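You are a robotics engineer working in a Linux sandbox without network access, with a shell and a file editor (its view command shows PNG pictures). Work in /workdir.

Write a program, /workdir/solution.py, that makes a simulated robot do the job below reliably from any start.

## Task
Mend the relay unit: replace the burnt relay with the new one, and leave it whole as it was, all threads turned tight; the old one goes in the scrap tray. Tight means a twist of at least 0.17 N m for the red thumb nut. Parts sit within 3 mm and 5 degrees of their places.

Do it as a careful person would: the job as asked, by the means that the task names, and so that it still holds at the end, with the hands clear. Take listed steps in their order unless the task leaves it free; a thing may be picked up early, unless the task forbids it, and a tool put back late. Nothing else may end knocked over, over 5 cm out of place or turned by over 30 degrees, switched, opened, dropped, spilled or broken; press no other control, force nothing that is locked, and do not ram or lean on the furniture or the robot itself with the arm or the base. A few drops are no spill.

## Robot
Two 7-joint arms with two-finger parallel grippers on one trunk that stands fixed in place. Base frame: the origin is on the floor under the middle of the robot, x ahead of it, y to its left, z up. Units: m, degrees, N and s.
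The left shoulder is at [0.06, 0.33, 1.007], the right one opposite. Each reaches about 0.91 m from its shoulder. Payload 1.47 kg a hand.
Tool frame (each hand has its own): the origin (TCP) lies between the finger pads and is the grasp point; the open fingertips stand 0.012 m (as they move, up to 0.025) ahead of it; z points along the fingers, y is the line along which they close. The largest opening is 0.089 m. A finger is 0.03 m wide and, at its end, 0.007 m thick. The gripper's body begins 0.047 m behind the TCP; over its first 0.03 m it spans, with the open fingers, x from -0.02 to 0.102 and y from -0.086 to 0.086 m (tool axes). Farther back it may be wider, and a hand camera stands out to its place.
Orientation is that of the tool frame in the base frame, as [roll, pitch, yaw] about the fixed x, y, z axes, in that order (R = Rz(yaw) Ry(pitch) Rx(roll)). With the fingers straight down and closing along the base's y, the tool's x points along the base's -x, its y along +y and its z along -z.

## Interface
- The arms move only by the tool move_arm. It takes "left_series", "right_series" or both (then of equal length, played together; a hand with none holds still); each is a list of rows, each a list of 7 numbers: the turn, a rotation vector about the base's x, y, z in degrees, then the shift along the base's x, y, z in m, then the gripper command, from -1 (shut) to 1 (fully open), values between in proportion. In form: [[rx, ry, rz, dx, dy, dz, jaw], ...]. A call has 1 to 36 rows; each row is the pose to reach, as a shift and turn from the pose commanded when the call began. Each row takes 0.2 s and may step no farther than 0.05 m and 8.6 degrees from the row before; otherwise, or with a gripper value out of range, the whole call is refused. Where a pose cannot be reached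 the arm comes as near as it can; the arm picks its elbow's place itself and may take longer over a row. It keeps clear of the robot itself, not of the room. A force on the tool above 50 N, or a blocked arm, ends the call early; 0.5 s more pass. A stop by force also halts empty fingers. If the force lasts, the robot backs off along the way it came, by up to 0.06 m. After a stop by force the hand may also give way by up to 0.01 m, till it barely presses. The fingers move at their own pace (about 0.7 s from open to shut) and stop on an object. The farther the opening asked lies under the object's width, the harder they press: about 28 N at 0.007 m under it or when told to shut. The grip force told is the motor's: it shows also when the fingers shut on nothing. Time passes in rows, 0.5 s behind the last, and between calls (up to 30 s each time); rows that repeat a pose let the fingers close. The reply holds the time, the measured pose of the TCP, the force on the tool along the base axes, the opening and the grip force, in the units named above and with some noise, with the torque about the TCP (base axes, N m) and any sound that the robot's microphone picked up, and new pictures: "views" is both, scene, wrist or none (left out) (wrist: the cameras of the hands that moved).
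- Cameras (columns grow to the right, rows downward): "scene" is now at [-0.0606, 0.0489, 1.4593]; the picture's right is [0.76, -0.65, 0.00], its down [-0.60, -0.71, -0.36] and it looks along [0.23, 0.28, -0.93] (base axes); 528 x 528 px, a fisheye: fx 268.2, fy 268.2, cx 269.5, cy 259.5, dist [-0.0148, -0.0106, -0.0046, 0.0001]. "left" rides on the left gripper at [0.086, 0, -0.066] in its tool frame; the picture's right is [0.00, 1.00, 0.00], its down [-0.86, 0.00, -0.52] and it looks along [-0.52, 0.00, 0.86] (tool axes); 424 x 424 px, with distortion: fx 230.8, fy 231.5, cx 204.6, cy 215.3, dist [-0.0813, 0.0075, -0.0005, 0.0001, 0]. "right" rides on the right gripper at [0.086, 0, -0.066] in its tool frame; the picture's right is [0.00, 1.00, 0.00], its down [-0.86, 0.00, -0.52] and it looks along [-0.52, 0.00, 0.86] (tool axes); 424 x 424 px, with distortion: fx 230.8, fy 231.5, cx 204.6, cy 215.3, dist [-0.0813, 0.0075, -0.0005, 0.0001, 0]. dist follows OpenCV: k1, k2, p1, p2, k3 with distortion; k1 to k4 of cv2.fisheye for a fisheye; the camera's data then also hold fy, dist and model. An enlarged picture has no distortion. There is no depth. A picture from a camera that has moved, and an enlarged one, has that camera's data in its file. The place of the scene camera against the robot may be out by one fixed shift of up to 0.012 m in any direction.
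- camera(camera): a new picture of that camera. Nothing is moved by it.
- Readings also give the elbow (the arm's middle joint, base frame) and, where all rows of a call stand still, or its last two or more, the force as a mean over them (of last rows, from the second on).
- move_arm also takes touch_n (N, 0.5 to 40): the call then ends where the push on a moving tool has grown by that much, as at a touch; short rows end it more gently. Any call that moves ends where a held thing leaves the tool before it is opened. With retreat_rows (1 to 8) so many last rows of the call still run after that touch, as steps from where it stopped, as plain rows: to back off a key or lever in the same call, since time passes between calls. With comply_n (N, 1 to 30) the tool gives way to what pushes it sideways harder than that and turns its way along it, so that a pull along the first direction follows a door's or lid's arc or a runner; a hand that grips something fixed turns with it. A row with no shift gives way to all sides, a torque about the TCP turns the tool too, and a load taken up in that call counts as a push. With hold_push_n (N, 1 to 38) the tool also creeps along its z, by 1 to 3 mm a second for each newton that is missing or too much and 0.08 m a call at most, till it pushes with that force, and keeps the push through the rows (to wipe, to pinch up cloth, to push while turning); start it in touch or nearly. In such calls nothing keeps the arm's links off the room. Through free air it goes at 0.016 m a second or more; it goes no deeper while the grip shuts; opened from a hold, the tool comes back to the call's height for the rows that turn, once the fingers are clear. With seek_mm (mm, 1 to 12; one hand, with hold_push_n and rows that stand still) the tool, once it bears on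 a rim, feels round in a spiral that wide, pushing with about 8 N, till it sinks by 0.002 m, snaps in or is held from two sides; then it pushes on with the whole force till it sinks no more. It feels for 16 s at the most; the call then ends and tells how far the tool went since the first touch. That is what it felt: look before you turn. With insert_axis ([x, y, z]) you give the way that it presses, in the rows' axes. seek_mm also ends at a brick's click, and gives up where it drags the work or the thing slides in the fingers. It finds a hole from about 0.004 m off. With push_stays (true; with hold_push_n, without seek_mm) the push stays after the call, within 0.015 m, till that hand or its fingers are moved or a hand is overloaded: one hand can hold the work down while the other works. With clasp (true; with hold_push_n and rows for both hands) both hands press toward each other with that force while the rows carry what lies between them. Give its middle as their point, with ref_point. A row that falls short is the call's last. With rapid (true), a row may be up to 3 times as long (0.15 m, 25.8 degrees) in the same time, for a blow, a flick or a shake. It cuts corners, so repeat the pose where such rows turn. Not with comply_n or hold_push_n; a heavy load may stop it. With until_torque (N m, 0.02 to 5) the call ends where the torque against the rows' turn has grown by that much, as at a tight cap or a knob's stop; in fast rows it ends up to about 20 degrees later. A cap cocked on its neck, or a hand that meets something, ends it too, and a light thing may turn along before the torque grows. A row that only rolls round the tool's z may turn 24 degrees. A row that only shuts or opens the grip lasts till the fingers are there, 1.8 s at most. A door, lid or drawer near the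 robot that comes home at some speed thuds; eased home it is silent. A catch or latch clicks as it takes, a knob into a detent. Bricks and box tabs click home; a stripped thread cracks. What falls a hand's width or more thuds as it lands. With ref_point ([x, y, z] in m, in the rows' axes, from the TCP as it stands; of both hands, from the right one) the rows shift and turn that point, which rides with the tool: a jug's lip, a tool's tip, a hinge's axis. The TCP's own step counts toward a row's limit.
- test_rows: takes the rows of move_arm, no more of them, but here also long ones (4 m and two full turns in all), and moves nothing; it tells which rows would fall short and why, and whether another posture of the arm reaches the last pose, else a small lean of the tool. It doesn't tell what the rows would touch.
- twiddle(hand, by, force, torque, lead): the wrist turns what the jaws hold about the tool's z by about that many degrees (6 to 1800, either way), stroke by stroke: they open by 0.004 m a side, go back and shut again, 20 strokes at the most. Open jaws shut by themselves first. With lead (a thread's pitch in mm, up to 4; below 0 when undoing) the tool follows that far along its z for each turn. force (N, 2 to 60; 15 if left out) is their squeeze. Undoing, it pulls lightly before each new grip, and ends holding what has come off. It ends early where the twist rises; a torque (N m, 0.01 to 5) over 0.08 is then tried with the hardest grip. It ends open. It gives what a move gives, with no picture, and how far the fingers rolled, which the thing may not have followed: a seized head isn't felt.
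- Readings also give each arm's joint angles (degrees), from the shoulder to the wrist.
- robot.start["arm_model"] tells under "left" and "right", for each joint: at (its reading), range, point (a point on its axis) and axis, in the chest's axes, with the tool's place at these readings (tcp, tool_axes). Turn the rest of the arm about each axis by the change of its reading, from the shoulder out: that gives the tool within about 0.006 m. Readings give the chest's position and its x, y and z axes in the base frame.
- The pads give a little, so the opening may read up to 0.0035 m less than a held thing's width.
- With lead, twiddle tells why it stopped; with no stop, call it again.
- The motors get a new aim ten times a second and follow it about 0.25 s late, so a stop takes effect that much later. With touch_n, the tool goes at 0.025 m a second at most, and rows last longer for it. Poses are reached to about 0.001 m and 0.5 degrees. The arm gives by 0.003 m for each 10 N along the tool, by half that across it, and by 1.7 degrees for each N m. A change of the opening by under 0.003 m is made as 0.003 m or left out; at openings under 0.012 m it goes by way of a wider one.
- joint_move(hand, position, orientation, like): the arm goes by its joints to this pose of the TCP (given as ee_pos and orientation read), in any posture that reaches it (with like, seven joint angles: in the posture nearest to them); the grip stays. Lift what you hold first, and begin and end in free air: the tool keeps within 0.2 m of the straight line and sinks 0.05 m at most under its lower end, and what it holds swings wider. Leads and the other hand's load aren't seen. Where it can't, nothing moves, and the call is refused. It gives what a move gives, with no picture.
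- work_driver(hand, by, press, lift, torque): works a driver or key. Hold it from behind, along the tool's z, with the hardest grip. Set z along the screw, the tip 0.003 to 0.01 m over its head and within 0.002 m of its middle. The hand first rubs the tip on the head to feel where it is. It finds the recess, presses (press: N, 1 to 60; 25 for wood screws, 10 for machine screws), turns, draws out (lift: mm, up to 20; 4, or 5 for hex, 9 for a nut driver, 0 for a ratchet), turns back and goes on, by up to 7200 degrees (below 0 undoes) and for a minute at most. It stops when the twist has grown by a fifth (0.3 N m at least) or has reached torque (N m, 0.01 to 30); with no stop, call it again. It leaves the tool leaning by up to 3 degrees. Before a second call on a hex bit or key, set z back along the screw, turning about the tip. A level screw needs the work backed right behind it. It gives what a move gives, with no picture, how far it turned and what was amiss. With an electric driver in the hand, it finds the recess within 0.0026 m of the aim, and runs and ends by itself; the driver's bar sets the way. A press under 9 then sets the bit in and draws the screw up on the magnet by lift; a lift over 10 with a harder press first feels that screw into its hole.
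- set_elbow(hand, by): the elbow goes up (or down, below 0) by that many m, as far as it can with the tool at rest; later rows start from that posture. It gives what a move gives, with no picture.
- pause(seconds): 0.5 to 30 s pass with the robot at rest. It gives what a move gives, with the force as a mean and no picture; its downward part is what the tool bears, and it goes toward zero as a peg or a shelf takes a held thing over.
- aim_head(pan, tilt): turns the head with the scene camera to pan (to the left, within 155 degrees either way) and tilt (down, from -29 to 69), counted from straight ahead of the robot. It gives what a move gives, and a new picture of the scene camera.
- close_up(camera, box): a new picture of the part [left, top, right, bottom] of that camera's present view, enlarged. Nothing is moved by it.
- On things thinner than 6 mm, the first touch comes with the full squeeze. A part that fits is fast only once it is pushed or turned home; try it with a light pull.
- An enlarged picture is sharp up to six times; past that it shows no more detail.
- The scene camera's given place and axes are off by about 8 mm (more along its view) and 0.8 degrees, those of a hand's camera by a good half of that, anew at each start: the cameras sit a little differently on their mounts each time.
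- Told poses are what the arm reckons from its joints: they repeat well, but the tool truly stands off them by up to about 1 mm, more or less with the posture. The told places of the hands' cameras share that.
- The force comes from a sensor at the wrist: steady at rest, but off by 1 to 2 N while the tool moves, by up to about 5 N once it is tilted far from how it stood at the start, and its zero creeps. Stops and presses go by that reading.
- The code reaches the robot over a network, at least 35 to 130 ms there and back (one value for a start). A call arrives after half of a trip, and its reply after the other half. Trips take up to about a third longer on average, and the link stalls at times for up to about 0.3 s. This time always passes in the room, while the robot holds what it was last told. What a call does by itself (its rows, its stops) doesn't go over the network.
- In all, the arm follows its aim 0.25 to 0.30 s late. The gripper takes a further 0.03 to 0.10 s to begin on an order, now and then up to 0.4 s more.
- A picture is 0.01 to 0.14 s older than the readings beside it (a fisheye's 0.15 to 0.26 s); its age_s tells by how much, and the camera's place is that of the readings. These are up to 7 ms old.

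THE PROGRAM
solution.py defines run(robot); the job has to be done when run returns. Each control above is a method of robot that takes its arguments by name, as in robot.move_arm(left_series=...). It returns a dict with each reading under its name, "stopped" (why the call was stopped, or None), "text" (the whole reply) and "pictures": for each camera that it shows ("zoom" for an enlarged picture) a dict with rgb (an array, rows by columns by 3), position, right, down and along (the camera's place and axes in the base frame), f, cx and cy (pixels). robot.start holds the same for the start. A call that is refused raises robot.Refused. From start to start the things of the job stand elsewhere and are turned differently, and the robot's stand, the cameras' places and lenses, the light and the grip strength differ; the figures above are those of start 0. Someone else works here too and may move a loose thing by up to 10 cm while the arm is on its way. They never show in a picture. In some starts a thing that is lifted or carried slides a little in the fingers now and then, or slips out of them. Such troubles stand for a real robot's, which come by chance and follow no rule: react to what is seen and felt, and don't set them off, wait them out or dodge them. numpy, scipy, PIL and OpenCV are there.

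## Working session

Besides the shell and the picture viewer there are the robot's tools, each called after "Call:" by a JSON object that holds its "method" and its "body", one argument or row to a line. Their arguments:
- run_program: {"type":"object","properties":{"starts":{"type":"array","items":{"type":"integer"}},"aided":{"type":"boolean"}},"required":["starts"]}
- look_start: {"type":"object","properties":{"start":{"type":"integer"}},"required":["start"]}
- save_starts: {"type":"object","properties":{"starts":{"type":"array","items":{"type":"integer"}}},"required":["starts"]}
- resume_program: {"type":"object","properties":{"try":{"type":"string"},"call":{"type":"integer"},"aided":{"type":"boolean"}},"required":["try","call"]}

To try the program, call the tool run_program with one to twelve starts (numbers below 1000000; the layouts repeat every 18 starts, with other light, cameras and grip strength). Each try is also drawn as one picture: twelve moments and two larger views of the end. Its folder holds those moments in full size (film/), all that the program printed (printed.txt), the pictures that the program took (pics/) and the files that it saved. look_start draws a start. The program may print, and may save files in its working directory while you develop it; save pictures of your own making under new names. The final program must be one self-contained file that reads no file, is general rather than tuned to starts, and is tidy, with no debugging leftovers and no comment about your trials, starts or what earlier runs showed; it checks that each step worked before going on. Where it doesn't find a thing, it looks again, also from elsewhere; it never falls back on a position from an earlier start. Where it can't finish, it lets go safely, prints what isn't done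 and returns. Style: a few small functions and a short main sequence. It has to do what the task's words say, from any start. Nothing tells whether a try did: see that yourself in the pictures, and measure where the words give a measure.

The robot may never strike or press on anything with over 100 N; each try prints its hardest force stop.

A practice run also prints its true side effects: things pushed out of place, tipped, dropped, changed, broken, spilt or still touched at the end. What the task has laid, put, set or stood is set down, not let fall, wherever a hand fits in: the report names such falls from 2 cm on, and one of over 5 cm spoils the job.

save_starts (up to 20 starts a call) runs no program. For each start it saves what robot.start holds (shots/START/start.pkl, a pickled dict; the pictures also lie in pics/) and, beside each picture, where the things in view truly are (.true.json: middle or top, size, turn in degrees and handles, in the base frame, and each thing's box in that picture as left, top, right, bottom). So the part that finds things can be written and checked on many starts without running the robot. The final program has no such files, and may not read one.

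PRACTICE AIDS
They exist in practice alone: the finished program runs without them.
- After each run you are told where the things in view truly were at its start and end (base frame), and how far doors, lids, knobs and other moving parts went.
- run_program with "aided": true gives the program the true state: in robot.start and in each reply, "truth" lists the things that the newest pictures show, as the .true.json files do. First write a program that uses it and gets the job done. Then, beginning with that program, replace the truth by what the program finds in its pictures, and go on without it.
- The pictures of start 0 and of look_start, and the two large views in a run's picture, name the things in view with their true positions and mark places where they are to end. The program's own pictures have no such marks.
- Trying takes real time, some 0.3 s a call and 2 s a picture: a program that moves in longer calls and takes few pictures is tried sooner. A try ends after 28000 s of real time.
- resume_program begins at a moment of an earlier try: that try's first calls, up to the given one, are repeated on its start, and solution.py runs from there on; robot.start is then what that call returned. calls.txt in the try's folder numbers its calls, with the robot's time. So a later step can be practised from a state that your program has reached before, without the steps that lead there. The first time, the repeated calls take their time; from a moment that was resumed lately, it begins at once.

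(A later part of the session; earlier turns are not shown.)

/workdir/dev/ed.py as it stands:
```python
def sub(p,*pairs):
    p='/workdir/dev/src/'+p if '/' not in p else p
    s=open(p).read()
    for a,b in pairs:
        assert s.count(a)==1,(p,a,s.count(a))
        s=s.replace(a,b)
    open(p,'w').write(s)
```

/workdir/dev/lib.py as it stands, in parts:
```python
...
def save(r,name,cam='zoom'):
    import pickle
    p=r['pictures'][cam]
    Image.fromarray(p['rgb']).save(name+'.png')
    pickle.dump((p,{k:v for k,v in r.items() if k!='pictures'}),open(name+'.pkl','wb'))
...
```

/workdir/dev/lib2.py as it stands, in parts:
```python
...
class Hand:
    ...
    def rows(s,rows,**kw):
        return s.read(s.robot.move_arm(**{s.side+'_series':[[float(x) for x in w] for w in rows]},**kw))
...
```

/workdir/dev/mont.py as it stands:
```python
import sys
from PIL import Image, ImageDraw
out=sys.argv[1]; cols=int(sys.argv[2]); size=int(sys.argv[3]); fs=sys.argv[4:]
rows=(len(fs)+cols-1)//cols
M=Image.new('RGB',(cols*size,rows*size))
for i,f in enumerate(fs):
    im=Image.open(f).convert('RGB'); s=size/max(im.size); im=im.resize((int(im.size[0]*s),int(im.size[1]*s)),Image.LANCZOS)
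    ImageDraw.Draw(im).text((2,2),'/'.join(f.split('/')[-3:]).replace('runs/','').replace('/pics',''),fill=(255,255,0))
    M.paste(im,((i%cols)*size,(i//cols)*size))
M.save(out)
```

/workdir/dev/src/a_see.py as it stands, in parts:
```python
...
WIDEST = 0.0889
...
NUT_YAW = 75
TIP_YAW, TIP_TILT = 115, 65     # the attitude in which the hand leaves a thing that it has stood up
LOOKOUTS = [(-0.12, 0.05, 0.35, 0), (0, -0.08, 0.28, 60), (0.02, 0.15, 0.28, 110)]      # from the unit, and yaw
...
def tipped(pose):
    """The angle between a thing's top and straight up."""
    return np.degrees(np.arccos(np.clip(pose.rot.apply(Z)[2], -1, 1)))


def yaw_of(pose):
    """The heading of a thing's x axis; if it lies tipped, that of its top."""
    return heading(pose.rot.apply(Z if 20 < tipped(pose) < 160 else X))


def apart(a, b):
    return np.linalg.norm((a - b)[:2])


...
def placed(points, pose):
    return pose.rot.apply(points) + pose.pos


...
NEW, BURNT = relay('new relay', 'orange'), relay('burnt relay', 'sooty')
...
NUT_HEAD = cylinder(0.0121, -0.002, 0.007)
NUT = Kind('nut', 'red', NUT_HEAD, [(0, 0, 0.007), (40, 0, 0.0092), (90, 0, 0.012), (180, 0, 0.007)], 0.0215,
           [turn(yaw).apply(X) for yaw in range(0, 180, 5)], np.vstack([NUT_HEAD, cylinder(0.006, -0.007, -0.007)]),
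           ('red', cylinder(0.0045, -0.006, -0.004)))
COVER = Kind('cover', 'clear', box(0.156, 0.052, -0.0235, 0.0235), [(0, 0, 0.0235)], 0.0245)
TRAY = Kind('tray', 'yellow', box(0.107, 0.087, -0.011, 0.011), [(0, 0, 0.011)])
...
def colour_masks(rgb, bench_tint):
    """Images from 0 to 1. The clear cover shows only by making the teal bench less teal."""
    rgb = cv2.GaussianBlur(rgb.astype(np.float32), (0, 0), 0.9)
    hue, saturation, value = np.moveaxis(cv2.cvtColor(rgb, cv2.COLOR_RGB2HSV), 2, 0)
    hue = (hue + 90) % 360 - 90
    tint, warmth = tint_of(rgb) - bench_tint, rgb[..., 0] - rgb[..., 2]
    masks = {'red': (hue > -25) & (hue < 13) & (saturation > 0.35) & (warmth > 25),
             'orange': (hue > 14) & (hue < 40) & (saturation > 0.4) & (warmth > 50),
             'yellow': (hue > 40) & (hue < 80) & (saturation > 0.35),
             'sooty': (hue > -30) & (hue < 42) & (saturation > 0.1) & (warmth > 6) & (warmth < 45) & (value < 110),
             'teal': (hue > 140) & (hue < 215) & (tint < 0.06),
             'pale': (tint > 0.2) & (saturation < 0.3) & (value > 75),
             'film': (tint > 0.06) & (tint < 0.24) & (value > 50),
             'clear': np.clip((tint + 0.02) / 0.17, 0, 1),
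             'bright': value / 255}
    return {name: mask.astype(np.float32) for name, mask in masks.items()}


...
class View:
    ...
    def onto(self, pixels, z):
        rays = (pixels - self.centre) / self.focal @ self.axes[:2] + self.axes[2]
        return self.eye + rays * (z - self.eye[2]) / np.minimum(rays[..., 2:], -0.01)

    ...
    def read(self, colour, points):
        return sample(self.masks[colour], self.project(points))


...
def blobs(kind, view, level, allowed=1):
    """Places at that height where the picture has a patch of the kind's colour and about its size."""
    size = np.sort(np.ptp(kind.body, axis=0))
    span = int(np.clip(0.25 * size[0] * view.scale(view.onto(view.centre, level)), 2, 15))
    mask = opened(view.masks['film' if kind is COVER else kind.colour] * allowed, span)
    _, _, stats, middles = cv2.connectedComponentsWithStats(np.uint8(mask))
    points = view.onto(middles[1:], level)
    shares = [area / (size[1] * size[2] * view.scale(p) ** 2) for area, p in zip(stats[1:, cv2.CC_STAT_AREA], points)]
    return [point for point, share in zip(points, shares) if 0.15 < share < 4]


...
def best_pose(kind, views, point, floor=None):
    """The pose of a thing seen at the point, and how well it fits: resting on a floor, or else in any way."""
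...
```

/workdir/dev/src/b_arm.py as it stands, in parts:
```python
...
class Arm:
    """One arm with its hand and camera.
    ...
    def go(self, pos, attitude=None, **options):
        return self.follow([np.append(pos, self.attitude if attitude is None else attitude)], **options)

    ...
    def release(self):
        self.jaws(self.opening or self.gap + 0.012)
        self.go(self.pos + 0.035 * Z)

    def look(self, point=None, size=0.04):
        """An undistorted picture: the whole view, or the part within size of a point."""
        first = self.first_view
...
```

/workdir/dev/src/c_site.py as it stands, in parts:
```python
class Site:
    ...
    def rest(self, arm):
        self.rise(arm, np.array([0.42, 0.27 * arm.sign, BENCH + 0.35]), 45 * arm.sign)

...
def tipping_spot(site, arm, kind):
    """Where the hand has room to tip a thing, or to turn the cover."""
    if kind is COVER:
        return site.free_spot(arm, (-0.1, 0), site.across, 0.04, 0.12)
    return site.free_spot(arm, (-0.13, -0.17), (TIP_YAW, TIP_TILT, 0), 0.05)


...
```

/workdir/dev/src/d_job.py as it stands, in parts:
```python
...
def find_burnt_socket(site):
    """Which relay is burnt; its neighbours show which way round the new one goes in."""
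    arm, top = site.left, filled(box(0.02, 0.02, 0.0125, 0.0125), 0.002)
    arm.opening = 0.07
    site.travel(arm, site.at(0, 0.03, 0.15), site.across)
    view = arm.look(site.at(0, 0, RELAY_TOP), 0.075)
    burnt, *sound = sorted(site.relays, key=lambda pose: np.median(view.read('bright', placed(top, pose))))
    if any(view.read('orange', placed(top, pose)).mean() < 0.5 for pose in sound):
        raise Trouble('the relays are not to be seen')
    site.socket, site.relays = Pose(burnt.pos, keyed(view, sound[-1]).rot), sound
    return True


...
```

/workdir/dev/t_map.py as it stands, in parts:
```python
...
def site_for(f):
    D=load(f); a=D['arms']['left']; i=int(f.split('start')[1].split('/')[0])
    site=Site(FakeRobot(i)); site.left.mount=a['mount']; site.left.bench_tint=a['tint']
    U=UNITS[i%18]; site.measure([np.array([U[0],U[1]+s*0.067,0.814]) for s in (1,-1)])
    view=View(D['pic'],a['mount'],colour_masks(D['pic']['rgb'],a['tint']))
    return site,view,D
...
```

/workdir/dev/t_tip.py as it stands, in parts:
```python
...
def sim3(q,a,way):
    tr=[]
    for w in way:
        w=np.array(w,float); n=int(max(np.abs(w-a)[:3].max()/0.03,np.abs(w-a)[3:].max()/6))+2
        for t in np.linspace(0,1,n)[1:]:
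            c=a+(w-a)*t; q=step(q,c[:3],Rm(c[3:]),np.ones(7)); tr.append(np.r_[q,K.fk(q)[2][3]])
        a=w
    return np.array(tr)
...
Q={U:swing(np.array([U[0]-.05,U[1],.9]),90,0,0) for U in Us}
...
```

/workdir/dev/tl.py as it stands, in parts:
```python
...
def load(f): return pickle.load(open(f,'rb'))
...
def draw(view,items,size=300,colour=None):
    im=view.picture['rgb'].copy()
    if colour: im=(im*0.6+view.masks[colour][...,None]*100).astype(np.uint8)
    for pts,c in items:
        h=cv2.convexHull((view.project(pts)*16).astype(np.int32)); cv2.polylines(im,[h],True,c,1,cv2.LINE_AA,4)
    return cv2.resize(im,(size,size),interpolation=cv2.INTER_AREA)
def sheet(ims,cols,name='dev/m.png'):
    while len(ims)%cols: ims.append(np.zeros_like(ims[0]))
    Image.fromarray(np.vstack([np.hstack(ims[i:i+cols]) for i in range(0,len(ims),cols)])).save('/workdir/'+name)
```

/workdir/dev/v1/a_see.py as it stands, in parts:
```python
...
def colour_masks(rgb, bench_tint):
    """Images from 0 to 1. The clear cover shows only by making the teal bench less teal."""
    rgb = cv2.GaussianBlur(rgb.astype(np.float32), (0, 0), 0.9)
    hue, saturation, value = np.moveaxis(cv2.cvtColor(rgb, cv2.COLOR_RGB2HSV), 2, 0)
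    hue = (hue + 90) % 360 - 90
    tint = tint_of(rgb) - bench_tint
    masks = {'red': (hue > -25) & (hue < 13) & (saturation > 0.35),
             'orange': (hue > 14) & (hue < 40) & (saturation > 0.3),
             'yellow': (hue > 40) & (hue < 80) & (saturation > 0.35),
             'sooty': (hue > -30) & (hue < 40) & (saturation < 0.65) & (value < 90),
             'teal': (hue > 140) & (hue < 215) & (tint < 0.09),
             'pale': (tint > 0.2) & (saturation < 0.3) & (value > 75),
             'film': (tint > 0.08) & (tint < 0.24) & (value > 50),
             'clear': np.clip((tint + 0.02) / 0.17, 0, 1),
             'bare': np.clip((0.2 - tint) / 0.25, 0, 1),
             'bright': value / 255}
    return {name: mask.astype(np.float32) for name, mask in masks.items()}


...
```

```bash
cd /workdir/dev && sed -i 's/for s in \[.*\]:/for s in [(-.13,-.1),(-.18,-.05),(-.12,-.03),(-.17,.03),(-.12,.05),(-.13,.12)]:/' t_tip.py && (python3 t_tip.py 230 245 > /tmp/a.txt & python3 t_tip.py 260 275 > /tmp/b.txt; wait); echo "U: (.55,.1),(.6,.1),(.7,.1),(.6,.2),(.65,.2); elbow-Uy, limit margin, min|j6|"; cat /tmp/a.txt /tmp/b.txt; python3 -c "
from t_ik import *
print(K.rng)"
```

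```text
U: (.55,.1),(.6,.1),(.7,.1),(.6,.2),(.65,.2); elbow-Uy, limit margin, min|j6|
230 (-0.13, -0.1) 0.26   28   8 |0.18   42   4 |0.21   46   4 |0.22   31   1 |0.12   40   1 
230 (-0.18, -0.05) 0.26   23   9 |0.21   31   5 |0.21   50   2 |0.20   18   1 |0.12   25   0 
230 (-0.12, -0.03) 0.29   30   8 |0.19   38   2 |0.22   48   0 |0.23   25   0 |0.10    3   2 
230 (-0.17, 0.03) 0.27   15   6 |0.23   22   3 |0.23   45   0 |0.20   13   0 |0.26  -59   3 
230 (-0.12, 0.05) 0.28   20   5 |0.22   30   1 |0.24   48   1 |0.20   18   0 |0.11    1   1 
230 (-0.13, 0.12) 0.29   13   2 |0.27   19   0 |0.26   41   0 |0.17   12   0 |0.16  -30   0 
245 (-0.13, -0.1) 0.22   37  11 |0.18   43   8 |0.19   41   9 |0.26   34   5 |0.10   41   2 
245 (-0.18, -0.05) 0.25   24  12 |0.20   32   8 |0.19   49   7 |0.19   20   5 |0.12   30   1 
245 (-0.12, -0.03) 0.26   30  11 |0.19   40   6 |0.20   47   6 |0.23   30   3 |0.11   39   0 
245 (-0.17, 0.03) 0.26   16  10 |0.22   25   7 |0.20   46   4 |0.20   16   2 |0.13   25   0 
245 (-0.12, 0.05) 0.27   24   9 |0.21   34   5 |0.22   51   3 |0.24   24   2 |0.12   36   0 
245 (-0.13, 0.12) 0.28   16   7 |0.24   25   4 |0.23   46   0 |0.23   18   1 |0.32    6   1 
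260 (-0.13, -0.1) 0.21   34  14 |0.18   41  12 |   --reach--  |0.13   35   8 |0.10   43   6 
260 (-0.18, -0.05) 0.24   22  15 |0.20   31  12 |0.19   47  11 |0.16   21   8 |0.11   31   5 
260 (-0.12, -0.03) 0.23   32  13 |0.19   40  10 |0.19   40  11 |0.20   32   7 |0.10   41   4 
260 (-0.17, 0.03) 0.25   16  13 |0.22   26  10 |0.19   45   8 |0.17   18   6 |0.13   28   3 
260 (-0.12, 0.05) 0.25   25  12 |0.21   35   9 |0.20   48   8 |0.23   28   5 |0.11   38   1 
260 (-0.13, 0.12) 0.27   18  11 |0.23   28   8 |0.21   50   5 |0.24   23   4 |0.13   35   0 
275 (-0.13, -0.1) 0.21   26   7 |0.29  -87  13 |   --reach--  |0.13   31  11 |0.09   39   9 
275 (-0.18, -0.05) 0.23   17   6 |0.20   25   9 |0.18   34  15 |0.15   20  11 |0.11   30   9 
275 (-0.12, -0.03) 0.23   27  11 |0.19   34  13 |   --reach--  |0.14   32  10 |0.10   41   8 
275 (-0.17, 0.03) 0.24   14  11 |0.22   24  13 |0.19   42  12 |0.16   18   9 |0.12   29   7 
275 (-0.12, 0.05) 0.24   24  15 |0.21   34  12 |0.19   42  12 |0.20   29   9 |0.11   40   5 
275 (-0.13, 0.12) 0.26   18  13 |0.23   29  11 |0.20   48  10 |0.22   26   8 |0.13   37   4 
[[-175.  175.]
 [-116.  118.]
 [-175.  175.]
 [  -3.  181.]
 [-175.  175.]
 [ -95.  178.]
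 [-175.  175.]]
```

```bash
cd /workdir/dev && cat > t_tip2.py <<'E'
exec(open('t_tip.py').read().split('for ty in')[0])
np.set_printoptions(suppress=True,precision=2,linewidth=200)
for ty,s,U in [(255,(-.14,0),(.6,.1)),(255,(-.14,0),(.65,.2)),(60,(-.18,-.15),(.6,.1))]:
    H=np.array([U[0]-.05,U[1],.9]); S=np.array([U[0]+s[0],U[1]+s[1],.77]); q=Q[U]; a=np.r_[H,90,0,0]; print(ty,s,U)
    for w in [[*S[:2],.885,90,0,0],[*S[:2],.84,ty,0,0],[*S[:2],.78,ty,-25,0],[*S[:2],.79,ty,0,0],[*S[:2],.79,ty,20,0],[*S[:2],.79,ty,45,0],[*S[:2],.79,ty,65,0],[*S[:2],.87,ty,65,0],[*H,90,0,0]]:
        tr=sim3(q,a,[w]); q=tr[-1,:7]; a=np.array(w,float); print('  ',a[2:5],q.round(),tr[-1,7:],K.fk(q)[2][5], 'max elbow y-U',(tr[:,8].max()-U[1]).round(2),'minj6',tr[:,5].min().round())
E
python3 t_tip2.py
```

```text
255 (-0.14, 0) (0.6, 0.1)
   [ 0.89 90.    0.  ] [ 28.   4.   2. 126.  -0.  50. -60.] [0.13 0.29 1.3 ] [0.39 0.14 1.13] max elbow y-U 0.19 minj6 50.0
   [  0.84 255.     0.  ] [ 38.   9.  -8. 129.   2.  42. 104.] [0.14 0.28 1.29] [0.39 0.14 1.09] max elbow y-U 0.19 minj6 42.0
   [  0.78 255.   -25.  ] [ 22.  17.   0. 131.  44.  37.  60.] [0.19 0.28 1.27] [0.41 0.18 1.02] max elbow y-U 0.18 minj6 36.0
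   [  0.79 255.     0.  ] [ 41.  16. -11. 130.   5.  35. 101.] [0.16 0.25 1.28] [0.39 0.13 1.04] max elbow y-U 0.17 minj6 33.0
   [  0.79 255.    20.  ] [ 54.  21. -18. 123. -17.  46. 125.] [0.16 0.22 1.26] [0.39 0.07 1.04] max elbow y-U 0.15 minj6 36.0
   [  0.79 255.    45.  ] [ 65.  34. -21. 110. -29.  66. 139.] [0.16 0.15 1.22] [ 0.38 -0.02  1.01] max elbow y-U 0.11 minj6 50.0
   [  0.79 255.    65.  ] [ 71.  47. -22.  99. -33.  82. 143.] [0.16 0.1  1.17] [ 0.36 -0.08  0.95] max elbow y-U 0.04 minj6 70.0
   [  0.87 255.    65.  ] [ 73.  38. -24. 100. -36.  89. 138.] [0.14 0.13 1.21] [ 0.36 -0.08  1.03] max elbow y-U 0.03 minj6 84.0
   [ 0.9 90.   0. ] [ 47.  19. -25. 106.   9.  57. -71.] [0.17 0.24 1.27] [0.48 0.12 1.15] max elbow y-U 0.2 minj6 9.0
255 (-0.14, 0) (0.65, 0.2)
   [ 0.89 90.    0.  ] [ 15.   6.   1. 125.  -0.  50. -74.] [0.14 0.31 1.29] [0.44 0.22 1.13] max elbow y-U 0.11 minj6 50.0
   [  0.84 255.     0.  ] [ 26.  10. -10. 127.   3.  43.  89.] [0.16 0.29 1.29] [0.44 0.22 1.09] max elbow y-U 0.11 minj6 43.0
   [  0.78 255.   -25.  ] [ 11.  21.  -3. 125.  38.  45.  52.] [0.21 0.3  1.26] [0.47 0.28 1.02] max elbow y-U 0.1 minj6 41.0
   [  0.79 255.     0.  ] [ 29.  17. -13. 129.   7.  35.  86.] [0.18 0.28 1.27] [0.44 0.22 1.04] max elbow y-U 0.1 minj6 35.0
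   [  0.79 255.    20.  ] [ 45.  20. -22. 126. -20.  40. 114.] [0.18 0.24 1.27] [0.43 0.16 1.03] max elbow y-U 0.07 minj6 35.0
   [  0.79 255.    45.  ] [ 58.  31. -27. 118. -36.  56. 134.] [0.18 0.18 1.24] [0.42 0.08 1.  ] max elbow y-U 0.03 minj6 43.0
   [  0.79 255.    65.  ] [ 65.  43. -29. 110. -41.  70. 142.] [0.18 0.13 1.19] [0.41 0.02 0.95] max elbow y-U -0.03 minj6 59.0
   [  0.87 255.    65.  ] [ 68.  33. -31. 111. -43.  77. 136.] [0.16 0.16 1.23] [0.41 0.02 1.02] max elbow y-U -0.04 minj6 72.0
   [ 0.9 90.   0. ] [ 27.  21. -16. 102.   6.  58. -81.] [0.2  0.27 1.26] [0.53 0.21 1.15] max elbow y-U 0.11 minj6 2.0
60 (-0.18, -0.15) (0.6, 0.1)
   [ 0.89 90.    0.  ] [ 40.  15.   7. 112.  -2.  53. -42.] [0.15 0.24 1.28] [0.37 0.01 1.13] max elbow y-U 0.17 minj6 53.0
   [ 0.84 60.    0.  ] [ 36.  20.  11. 114.  -5.  47. -70.] [0.17 0.24 1.27] [0.37 0.01 1.09] max elbow y-U 0.14 minj6 47.0
   [  0.78  60.   -25.  ] [ 52.  33.   3. 104. -29.  57. -46.] [0.18 0.17 1.22] [ 0.34 -0.07  1.03] max elbow y-U 0.12 minj6 48.0
   [ 0.79 60.    0.  ] [ 35.  25.  12. 116.  -8.  40. -68.] [0.19 0.22 1.25] [0.37 0.01 1.04] max elbow y-U 0.12 minj6 40.0
   [ 0.79 60.   20.  ] [ 17.  26.  25. 120.  16.  34. -94.] [0.22 0.26 1.25] [0.39 0.06 1.02] max elbow y-U 0.16 minj6 34.0
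   [ 0.79 60.   45.  ] [  -4.   36.   40.  119.   38.   40. -122.] [0.27 0.31 1.22] [0.44 0.11 0.99] max elbow y-U 0.21 minj6 34.0
   [ 0.79 60.   65.  ] [ -14.   48.   44.  114.   45.   49. -135.] [0.31 0.35 1.17] [0.47 0.15 0.94] max elbow y-U 0.25 minj6 42.0
   [ 0.87 60.   65.  ] [ -19.   37.   49.  116.   48.   55. -129.] [0.27 0.36 1.22] [0.47 0.16 1.02] max elbow y-U 0.26 minj6 51.0
   [ 0.9 90.   0. ] [  3.  19.  25. 106.  -9.  57. -58.] [0.2  0.3  1.27] [0.49 0.14 1.15] max elbow y-U 0.25 minj6 44.0
```

```bash
cd /workdir && python3 - <<'E'
import json,glob,numpy as np
names={}
for i in range(18):
    for f in glob.glob(f'shots/{i}/pics/*.true.json'):
        d=json.load(open(f)); d=d if isinstance(d,list) else d.get('things',d)
        for t in d: names.setdefault(t['name'],{})[i]={k:v for k,v in t.items() if k not in('name','box')}
for n,v in names.items(): print(n,len(v),list(v.items())[0])
E
python3 dev/mont.py dev/m.png 4 380 shots/{5,10,17,8}/pics/*scene.png shots/{5,10,17,8}/pics/*right.png
```

```text
clear relay cover 18 (0, {'centre': [0.6, 0.15, 0.783], 'size': [0.156, 0.052, 0.047], 'yaw': -90.0, 'tilt': 0, 'foot_top_z': [0.76, 0.807]})
relay 18 (0, {'centre': [0.6, 0.108, 0.782], 'size': [0.028, 0.028, 0.037], 'yaw': -90.0, 'tilt': 0, 'foot_top_z': [0.763, 0.8]})
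red thumb nut 18 (0, {'centre': [0.6, 0.083, 0.814], 'size': [0.025, 0.024, 0.014], 'yaw': -90.0, 'tilt': 0, 'foot_top_z': [0.807, 0.821]})
burnt relay 18 (0, {'centre': [0.6, 0.15, 0.782], 'size': [0.028, 0.028, 0.037], 'yaw': -90.0, 'tilt': 0, 'foot_top_z': [0.763, 0.8]})
switcher scrap 18 (0, {'top': [0.502, 0.334, 0.744], 'size': [0.104, 0.084], 'yaw': -55.0})
scrap tray 17 (0, {'centre': [0.502, 0.334, 0.751], 'size': [0.11, 0.09, 0.022], 'yaw': -55.0, 'tilt': 0, 'foot_top_z': [0.74, 0.762]})
nut 5 (2, {'centre': [0.738, -0.3, 0.778], 'size': [0.019, 0.016, 0.008], 'yaw': -80.0, 'tilt': 0, 'foot_top_z': [0.774, 0.782]})
steel parts dish 6 (2, {'centre': [0.72, -0.32, 0.781], 'size': [0.15, 0.146, 0.042], 'yaw': -90.0, 'tilt': 0, 'foot_top_z': [0.76, 0.802]})
relay unit leaflet 5 (3, {'centre': [0.816, 0.139, 0.873], 'size': [0.42, 0.193, 0.265], 'yaw': -80.0, 'tilt': 0, 'foot_top_z': [0.74, 1.005]})
wing nut 7 (3, {'centre': [0.702, -0.27, 0.784], 'size': [0.038, 0.012, 0.019], 'yaw': -90.0, 'tilt': 0, 'foot_top_z': [0.774, 0.793]})
```

View /workdir/dev/m.png

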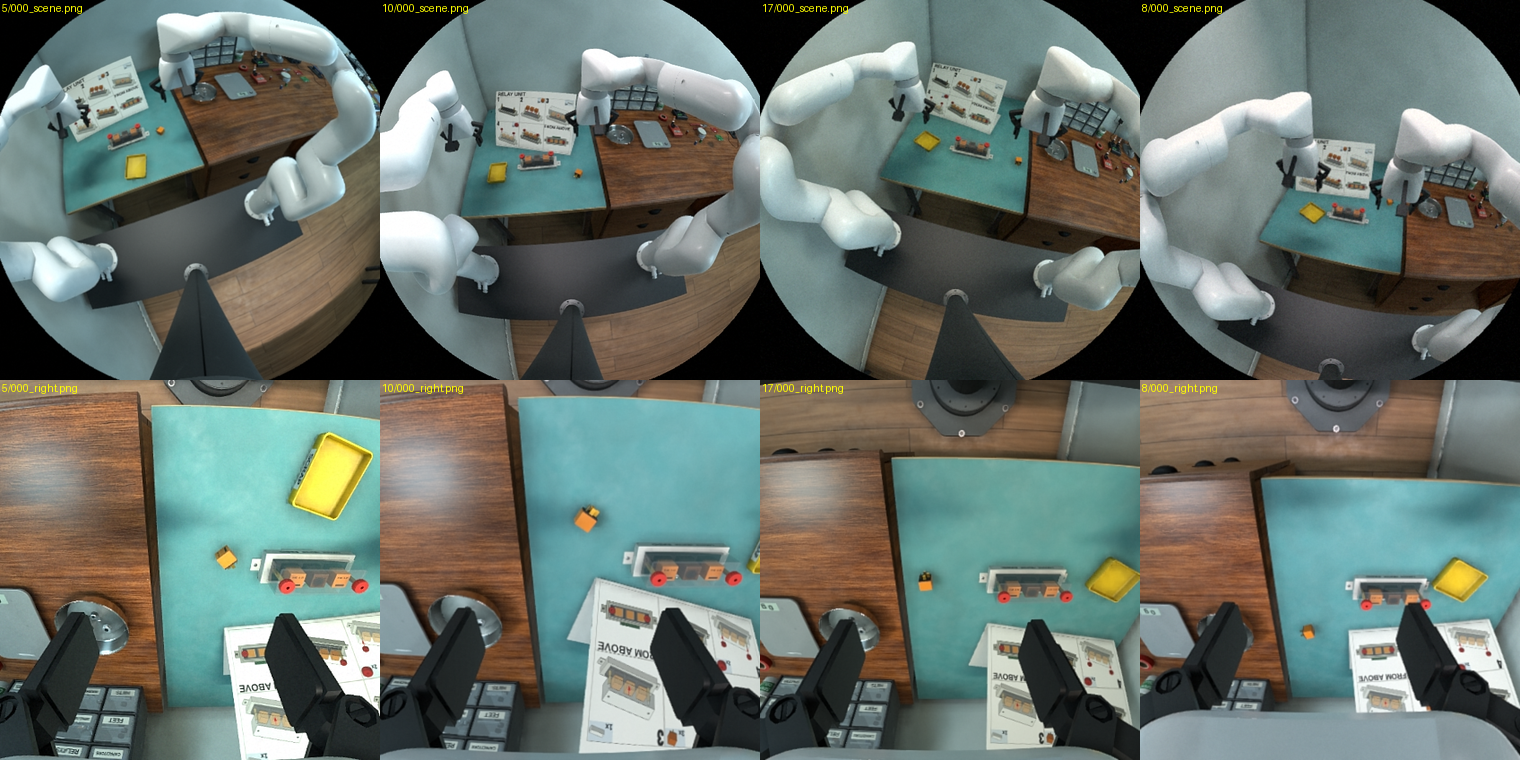

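```bash
cd /workdir/dev && python3 - <<'E'
from ed import sub
sub('a_see.py',("TIP_YAW, TIP_TILT = 115, 65 ","TIP_YAW, TIP_TILT = 255, 65 "))
sub('c_site.py',("(-0.13, -0.17), (TIP_YAW","(-0.16, -0.05), (TIP_YAW"),("BENCH + 0.35]), 45 * arm.sign)","BENCH + 0.35]), 20 * arm.sign)"))
sub('b_arm.py',("""        self.go(self.pos + 0.035 * Z)
""","""        self.go(self.pos + 0.035 * Z)
        if self.attitude[1] > 25:
            self.go(self.pos + 0.03 * Z, (self.attitude[0], 0, 0))
"""))
E
cat > wrap.py <<'E'


# ---- development wrapper
import sys as _sys, pickle as _pickle, time as _time
_run = run
_DROPS = {}      # kind name -> (chance per loaded call, most)
class _Proxy:
    def __init__(s, robot):
        s._r = robot; s.start = robot.start; s.Refused = robot.Refused; s._f = open('log.txt', 'w'); s._n = 0; s._t = 0
        s._rng = np.random.default_rng(int(robot.start['pictures']['left']['rgb'].sum())); s._dropped = {}; s._elbow = 0
    def note(s, *a):
        s._f.write('      # ' + ' '.join(str(x) for x in a) + '\n'); s._f.flush()
    def _drop(s, side, kw):
        arm = next(a for a in _arms if a.side == side); key = side + '_series'; rows = kw[key]
        if not arm.load or 'hold_push_n' in kw or kw.get('touch_n', 9) < 4.5 or arm.load.name not in _DROPS: return None
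        chance, most = _DROPS[arm.load.name]
        if s._dropped.get(arm.load.name, 0) >= most or s._rng.random() > chance * len(rows) / 20: return None
        s._dropped[arm.load.name] = s._dropped.get(arm.load.name, 0) + 1
        k = int(s._rng.integers(len(rows))) + 1; wide = 2 * (arm.gap + 0.02) / WIDEST - 1
        s._r.move_arm(**{key: rows[:k]})
        r = s._r.move_arm(**{key: [[0] * 6 + [wide]]})
        print('INJECTED drop of', arm.load.name, 'at', r[side + '_ee_pos'], 'row', k, 'of', len(rows))
        s._r.move_arm(**{key: [[0] * 5 + [0.03, wide]]})
        r = dict(s._r.move_arm(**{key: [[0] * 6 + [-1]]})); r['stopped'] = 'the held thing left the tool'
        return r
    def __getattr__(s, name):
        def call(**kw):
            f = _sys._getframe(1); chain = []
            while f and f.f_code.co_name != 'run':
                if f.f_code.co_name not in ('play', 'follow', 'stay', 'go', 'attempt', '<listcomp>'): chain.append(f.f_code.co_name)
                f = f.f_back
            s._n += 1
            side = 'right' if 'right_series' in kw or kw.get('hand') == 'right' or kw.get('camera') == 'right' else 'left'
            opt = {k: (len(v) if k.endswith('series') else v) for k, v in kw.items() if k not in ('hand', 'camera', 'like', 'box', 'position', 'orientation')}
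            try:
                r = (name == 'move_arm' and s._drop(side, kw)) or getattr(s._r, name)(**kw)
            except Exception as e:
                s.note('REFUSED', name, opt, e); raise
            s._t = r.get('t', s._t)
            line = f"{s._n} t{s._t} {'<'.join(chain[:4])} {name} {opt}"
            if side + '_ee_pos' in r and name != 'close_up':
                e = (Rotation.from_euler('xyz', r[side + '_orientation'], degrees=True) * Arm.DOWN).as_euler('ZYX', degrees=True).round().astype(int).tolist()
                line += f" {r[side+'_ee_pos']} {e} gap {r[side+'_finger_gap']} F{r[side+'_contact_force']}"
                s._elbow = max(s._elbow, r['left_elbow'][1])
                extra = [l for l in r['text'].split('\n') if not l.startswith(('left_', 'right_', 'chest', 'head', 't: ', 'hardest press')) and 'joints allow' not in l and 'stops so far' not in l]
                if extra: line += ' || ' + ' | '.join(extra)
                line += f" JOINTS {np.round(r[side+'_joint angles']).astype(int).tolist()} elbow {r[side+'_elbow']}"
            for cam, p in r.get('pictures', {}).items():
                from PIL import Image
                tag = f"{s._n:04d}_{chain[1] if len(chain) > 1 else 'x'}"
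                Image.fromarray(p['rgb']).save(tag + '.jpg', quality=92)
                _pickle.dump(dict(pic=p, truth=r.get('truth'), arms={a.side: dict(pos=a.pose.pos, rot=a.pose.rot.as_matrix(), mount=a.mount, tint=a.bench_tint, gap=a.gap) for a in _arms}), open(tag + '.pkl', 'wb'))
                if r.get('truth'):
                    line += ' TRUTH ' + '; '.join(f"{t['name']} {t.get('centre')} {t.get('yaw')} {t.get('tilt', '')}" for t in r['truth'] if any(k in t['name'] for k in ('thumb nut', 'relay', 'scrap tray')) and 'leaflet' not in t['name'] and 'centre' in t)
            s._f.write(line + '\n'); s._f.flush()
            return r
        return call
_arms = []
def _fmt(x):
    if isinstance(x, Pose): return f"P({np.round(x.pos, 4).tolist()},yaw {yaw_of(x):.0f},tip {tipped(x):.0f})"
    if isinstance(x, Grasp): return f"G({x.arm.side},{np.round(x.offset * 1e3, 1).tolist()},{np.round(x.attitude).tolist()},{x.opening:.3f})"
    if isinstance(x, np.ndarray): return str(np.round(x, 4).tolist())
    if isinstance(x, (tuple, list)): return '(' + ','.join(_fmt(y) for y in x) + ')'
    if isinstance(x, (float, np.floating)): return f'{x:.4f}'
    if isinstance(x, Kind): return x.name
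    return str(x)[:60]
def run(robot):
    import warnings; warnings.simplefilter('ignore')
    p = _Proxy(robot); g = globals()
    init = Arm.__init__
    def new_init(self, *a): init(self, *a); _arms.append(self)
    Arm.__init__ = new_init
    def traced(name):
        fn = g[name]
        def w(*a, **k):
            r = fn(*a, **k)
            if name != 'fit' or _sys._getframe(1).f_code.co_name != 'best_pose':
                p.note(name, next((x.name for x in a if isinstance(x, Kind)), ''), '->', _fmt(r))
            return r
        w.__code__ = w.__code__.replace(co_name='play'); g[name] = w
    for name in _TRACED:
        if name in g: traced(name)
    def logged_print(*a):
        p.note('PRINT', *a); _sys.stdout.write(f't{p._t} ' + ' '.join(str(x) for x in a) + '\n')
    g['print'] = logged_print
    robot.aim_head(pan=12, tilt=50)
    t0 = _time.process_time()
    _run(p)
    logged_print('calls', p._n, 'cpu', round(_time.process_time() - t0), 'elbow y', p._elbow)
_TRACED = ['fit', 'best_pose', 'plan_grasp', 'solve_mount', 'feel_top', 'nut_rise', 'seat', 'bring']
E
cat > lg.sh <<'E'
#!/bin/bash
# lg.sh dir t0 t1 [width]
awk -v a=$2 -v b=$3 '{ if ($2 ~ /^t[0-9]/) t=substr($2,2)+0; if (t>=a && t<=b) print }' /workdir/runs/$1/log.txt | sed -e "s/ TRUTH.*//" -e "s/ JOINTS.*//" -e "s/ move_arm//" -e "s/'left_series': /L/; s/'right_series': /R/; s/; the commanded pose .*//; s/ close_up {}//; s/ (left hand)//; s/: the force on the tool changed by as much as was asked/ touch/; s/'//g; s/, /,/g" | cut -c1-${4:-200}
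E
cat > build.sh <<'E'
#!/bin/bash
# build.sh final | build.sh [drops dict]
cd /workdir
if [ "$1" = final ]; then cat dev/src/*.py > solution.py; else cat dev/src/*.py dev/wrap.py > solution.py; [ -n "$1" ] && echo "_DROPS = $1" >> solution.py; fi
python3 -m py_compile solution.py && python3 -m pyflakes solution.py 2>/dev/null | grep -v "_sys\|_pickle" ; wc -l solution.py
E
cd .. && dev/build.sh && cat > dev/t_pose.py <<'E'
from t_map import *
ims=[]
for f,K in [('0311',NUT),('0330',NUT),('0332',NUT),('0347',NUT),('0360',NUT),('0246',NUT),('0215',COVER),('0144',TRAY),('0027',NEW),('0164',NEW)]:
    site,view,D=site_for(f'runs/008_start15/{f}_inspect.pkl')
    c=view.onto(view.centre,0.75); p=min(blobs(K,view,0.75),key=lambda p:apart(p,c)); t0=time.time()
    pose,score=best_pose(K,[view],p,0.74)
    t=min([t for t in D['truth'] if 'centre' in t],key=lambda t:apart(np.array(t['centre']),pose.pos))
    print(f,K.name,pose.pos,round(yaw_of(pose)),round(tipped(pose)),round(score,2),'|',t['name'],t['centre'],t['yaw'],t['tilt'],round(time.time()-t0,1))
    ims.append(draw(view,[(placed(K.corners,pose),(255,255,0))]+([(placed(K.foot[1],pose),(0,0,255))] if K.foot else [])))
sheet(ims,5)
E
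python3 dev/t_pose.py
```

```text
1131 solution.py
0311 nut [0.6061 0.2422 0.7492] 143 40 0.79 | red thumb nut [0.606, 0.244, 0.749] -118.0 35 0.9
0330 nut [0.6054 0.2422 0.7492] 88 40 0.75 | red thumb nut [0.606, 0.244, 0.749] -133.0 35 0.8
0332 nut [0.6058 0.2422 0.7492] 94 40 0.83 | red thumb nut [0.606, 0.244, 0.749] -133.0 35 0.8
0347 nut [0.6016 0.2479 0.7492] 97 40 0.74 | red thumb nut [0.602, 0.248, 0.752] -176.0 90 0.4
0360 nut [0.6023 0.2483 0.7492] 98 40 0.75 | red thumb nut [0.602, 0.248, 0.752] -176.0 90 0.4
0246 nut [0.5893 0.07   0.747 ] -161 180 0.86 | red thumb nut [0.589, 0.069, 0.747] 72.0 0 0.5
0215 cover [0.4591 0.1999 0.7635] 90 0 0.61 | clear relay cover [0.459, 0.201, 0.764] -90.0 0 0.1
0144 tray [0.7029 0.4369 0.751 ] 83 0 0.5 | scrap tray [0.702, 0.439, 0.751] -97.0 0 0.1
0027 new relay [0.5193 0.3004 0.754 ] 71 90 0.8 | relay [0.517, 0.296, 0.754] -112.0 90 0.2
0164 new relay [0.5316 0.2068 0.754 ] -66 90 0.55 | relay [0.529, 0.2, 0.758] 115.0 0 0.3
```

View /workdir/dev/m.png

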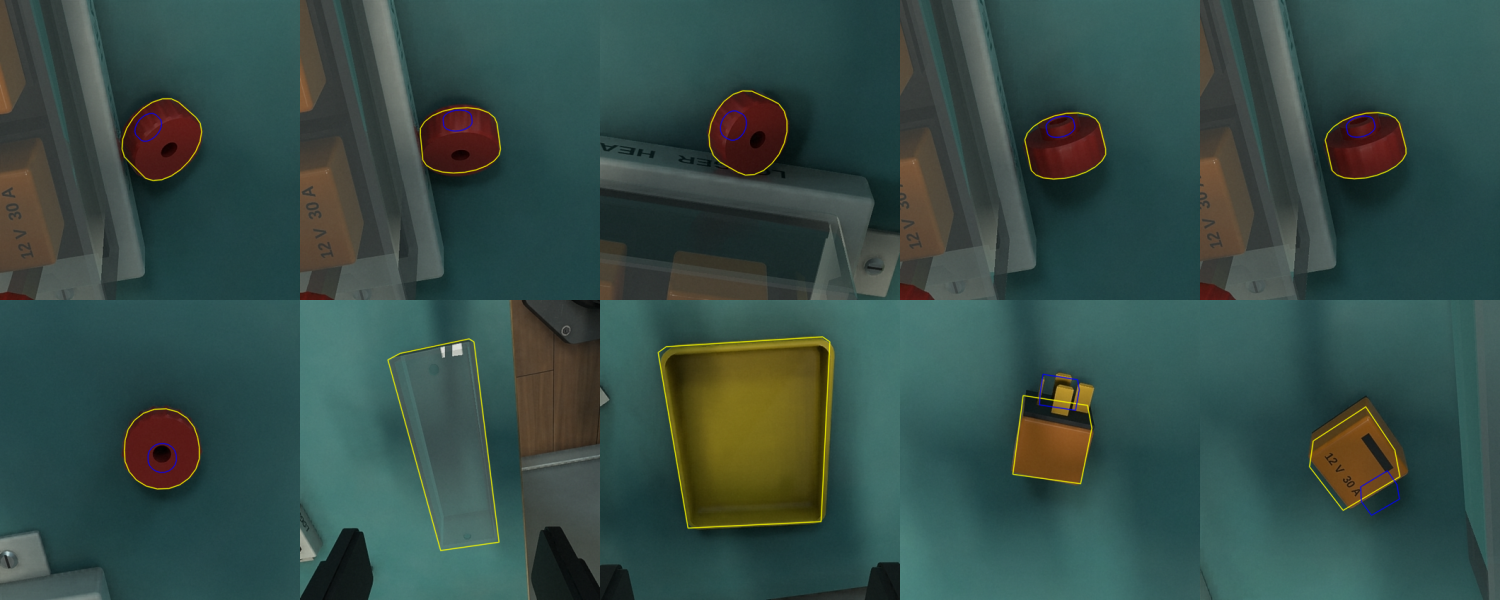

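```bash
cd /workdir/dev && python3 - <<'E'
from ed import sub
sub('a_see.py',
 ("""             'orange': (hue > 14) & (hue < 40) & (saturation > 0.4) & (warmth > 50),
""","""             'orange': (hue > 14) & (hue < 40) & (saturation > 0.3),
             'vivid': (hue > 14) & (hue < 40) & (saturation > 0.45) & (warmth > 48),
"""),
 ("(saturation > 0.35) & (warmth > 25)","(saturation > 0.35) & (warmth > 15)"),
 ("view.masks['film' if kind is COVER else kind.colour]","view.masks[{COVER: 'film', NEW: 'vivid'}.get(kind, kind.colour)]"),
 ("(40, 0, 0.0092)","(35, 0, 0.009)"))
sub('d_job.py',("view.read('orange', placed(top","view.read('vivid', placed(top"))
E
cd .. && python3 dev/t_pose.py && dev/build.sh
```

```text
0311 nut [0.606  0.2422 0.749 ] 138 35 0.86 | red thumb nut [0.606, 0.244, 0.749] -118.0 35 0.7
0330 nut [0.6056 0.2424 0.749 ] 86 35 0.87 | red thumb nut [0.606, 0.244, 0.749] -133.0 35 0.6
0332 nut [0.6058 0.2424 0.749 ] 93 35 0.88 | red thumb nut [0.606, 0.244, 0.749] -133.0 35 0.5
0347 nut [0.6016 0.2467 0.752 ] 94 90 0.74 | red thumb nut [0.602, 0.248, 0.752] -176.0 90 0.4
0360 nut [0.6023 0.2471 0.752 ] 94 90 0.74 | red thumb nut [0.602, 0.248, 0.752] -176.0 90 0.4
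0246 nut [0.5889 0.069  0.749 ] -90 35 0.87 | red thumb nut [0.589, 0.069, 0.747] 72.0 0 0.4
0215 cover [0.4591 0.1999 0.7635] 90 0 0.61 | clear relay cover [0.459, 0.201, 0.764] -90.0 0 0.1
0144 tray [0.7029 0.4369 0.751 ] 83 0 0.5 | scrap tray [0.702, 0.439, 0.751] -97.0 0 0.1
0027 new relay [0.5193 0.3003 0.754 ] 71 90 0.78 | relay [0.517, 0.296, 0.754] -112.0 90 0.2
0164 new relay [0.5296 0.1998 0.7645] -65 0 0.79 | relay [0.529, 0.2, 0.758] 115.0 0 0.2
1132 solution.py
```

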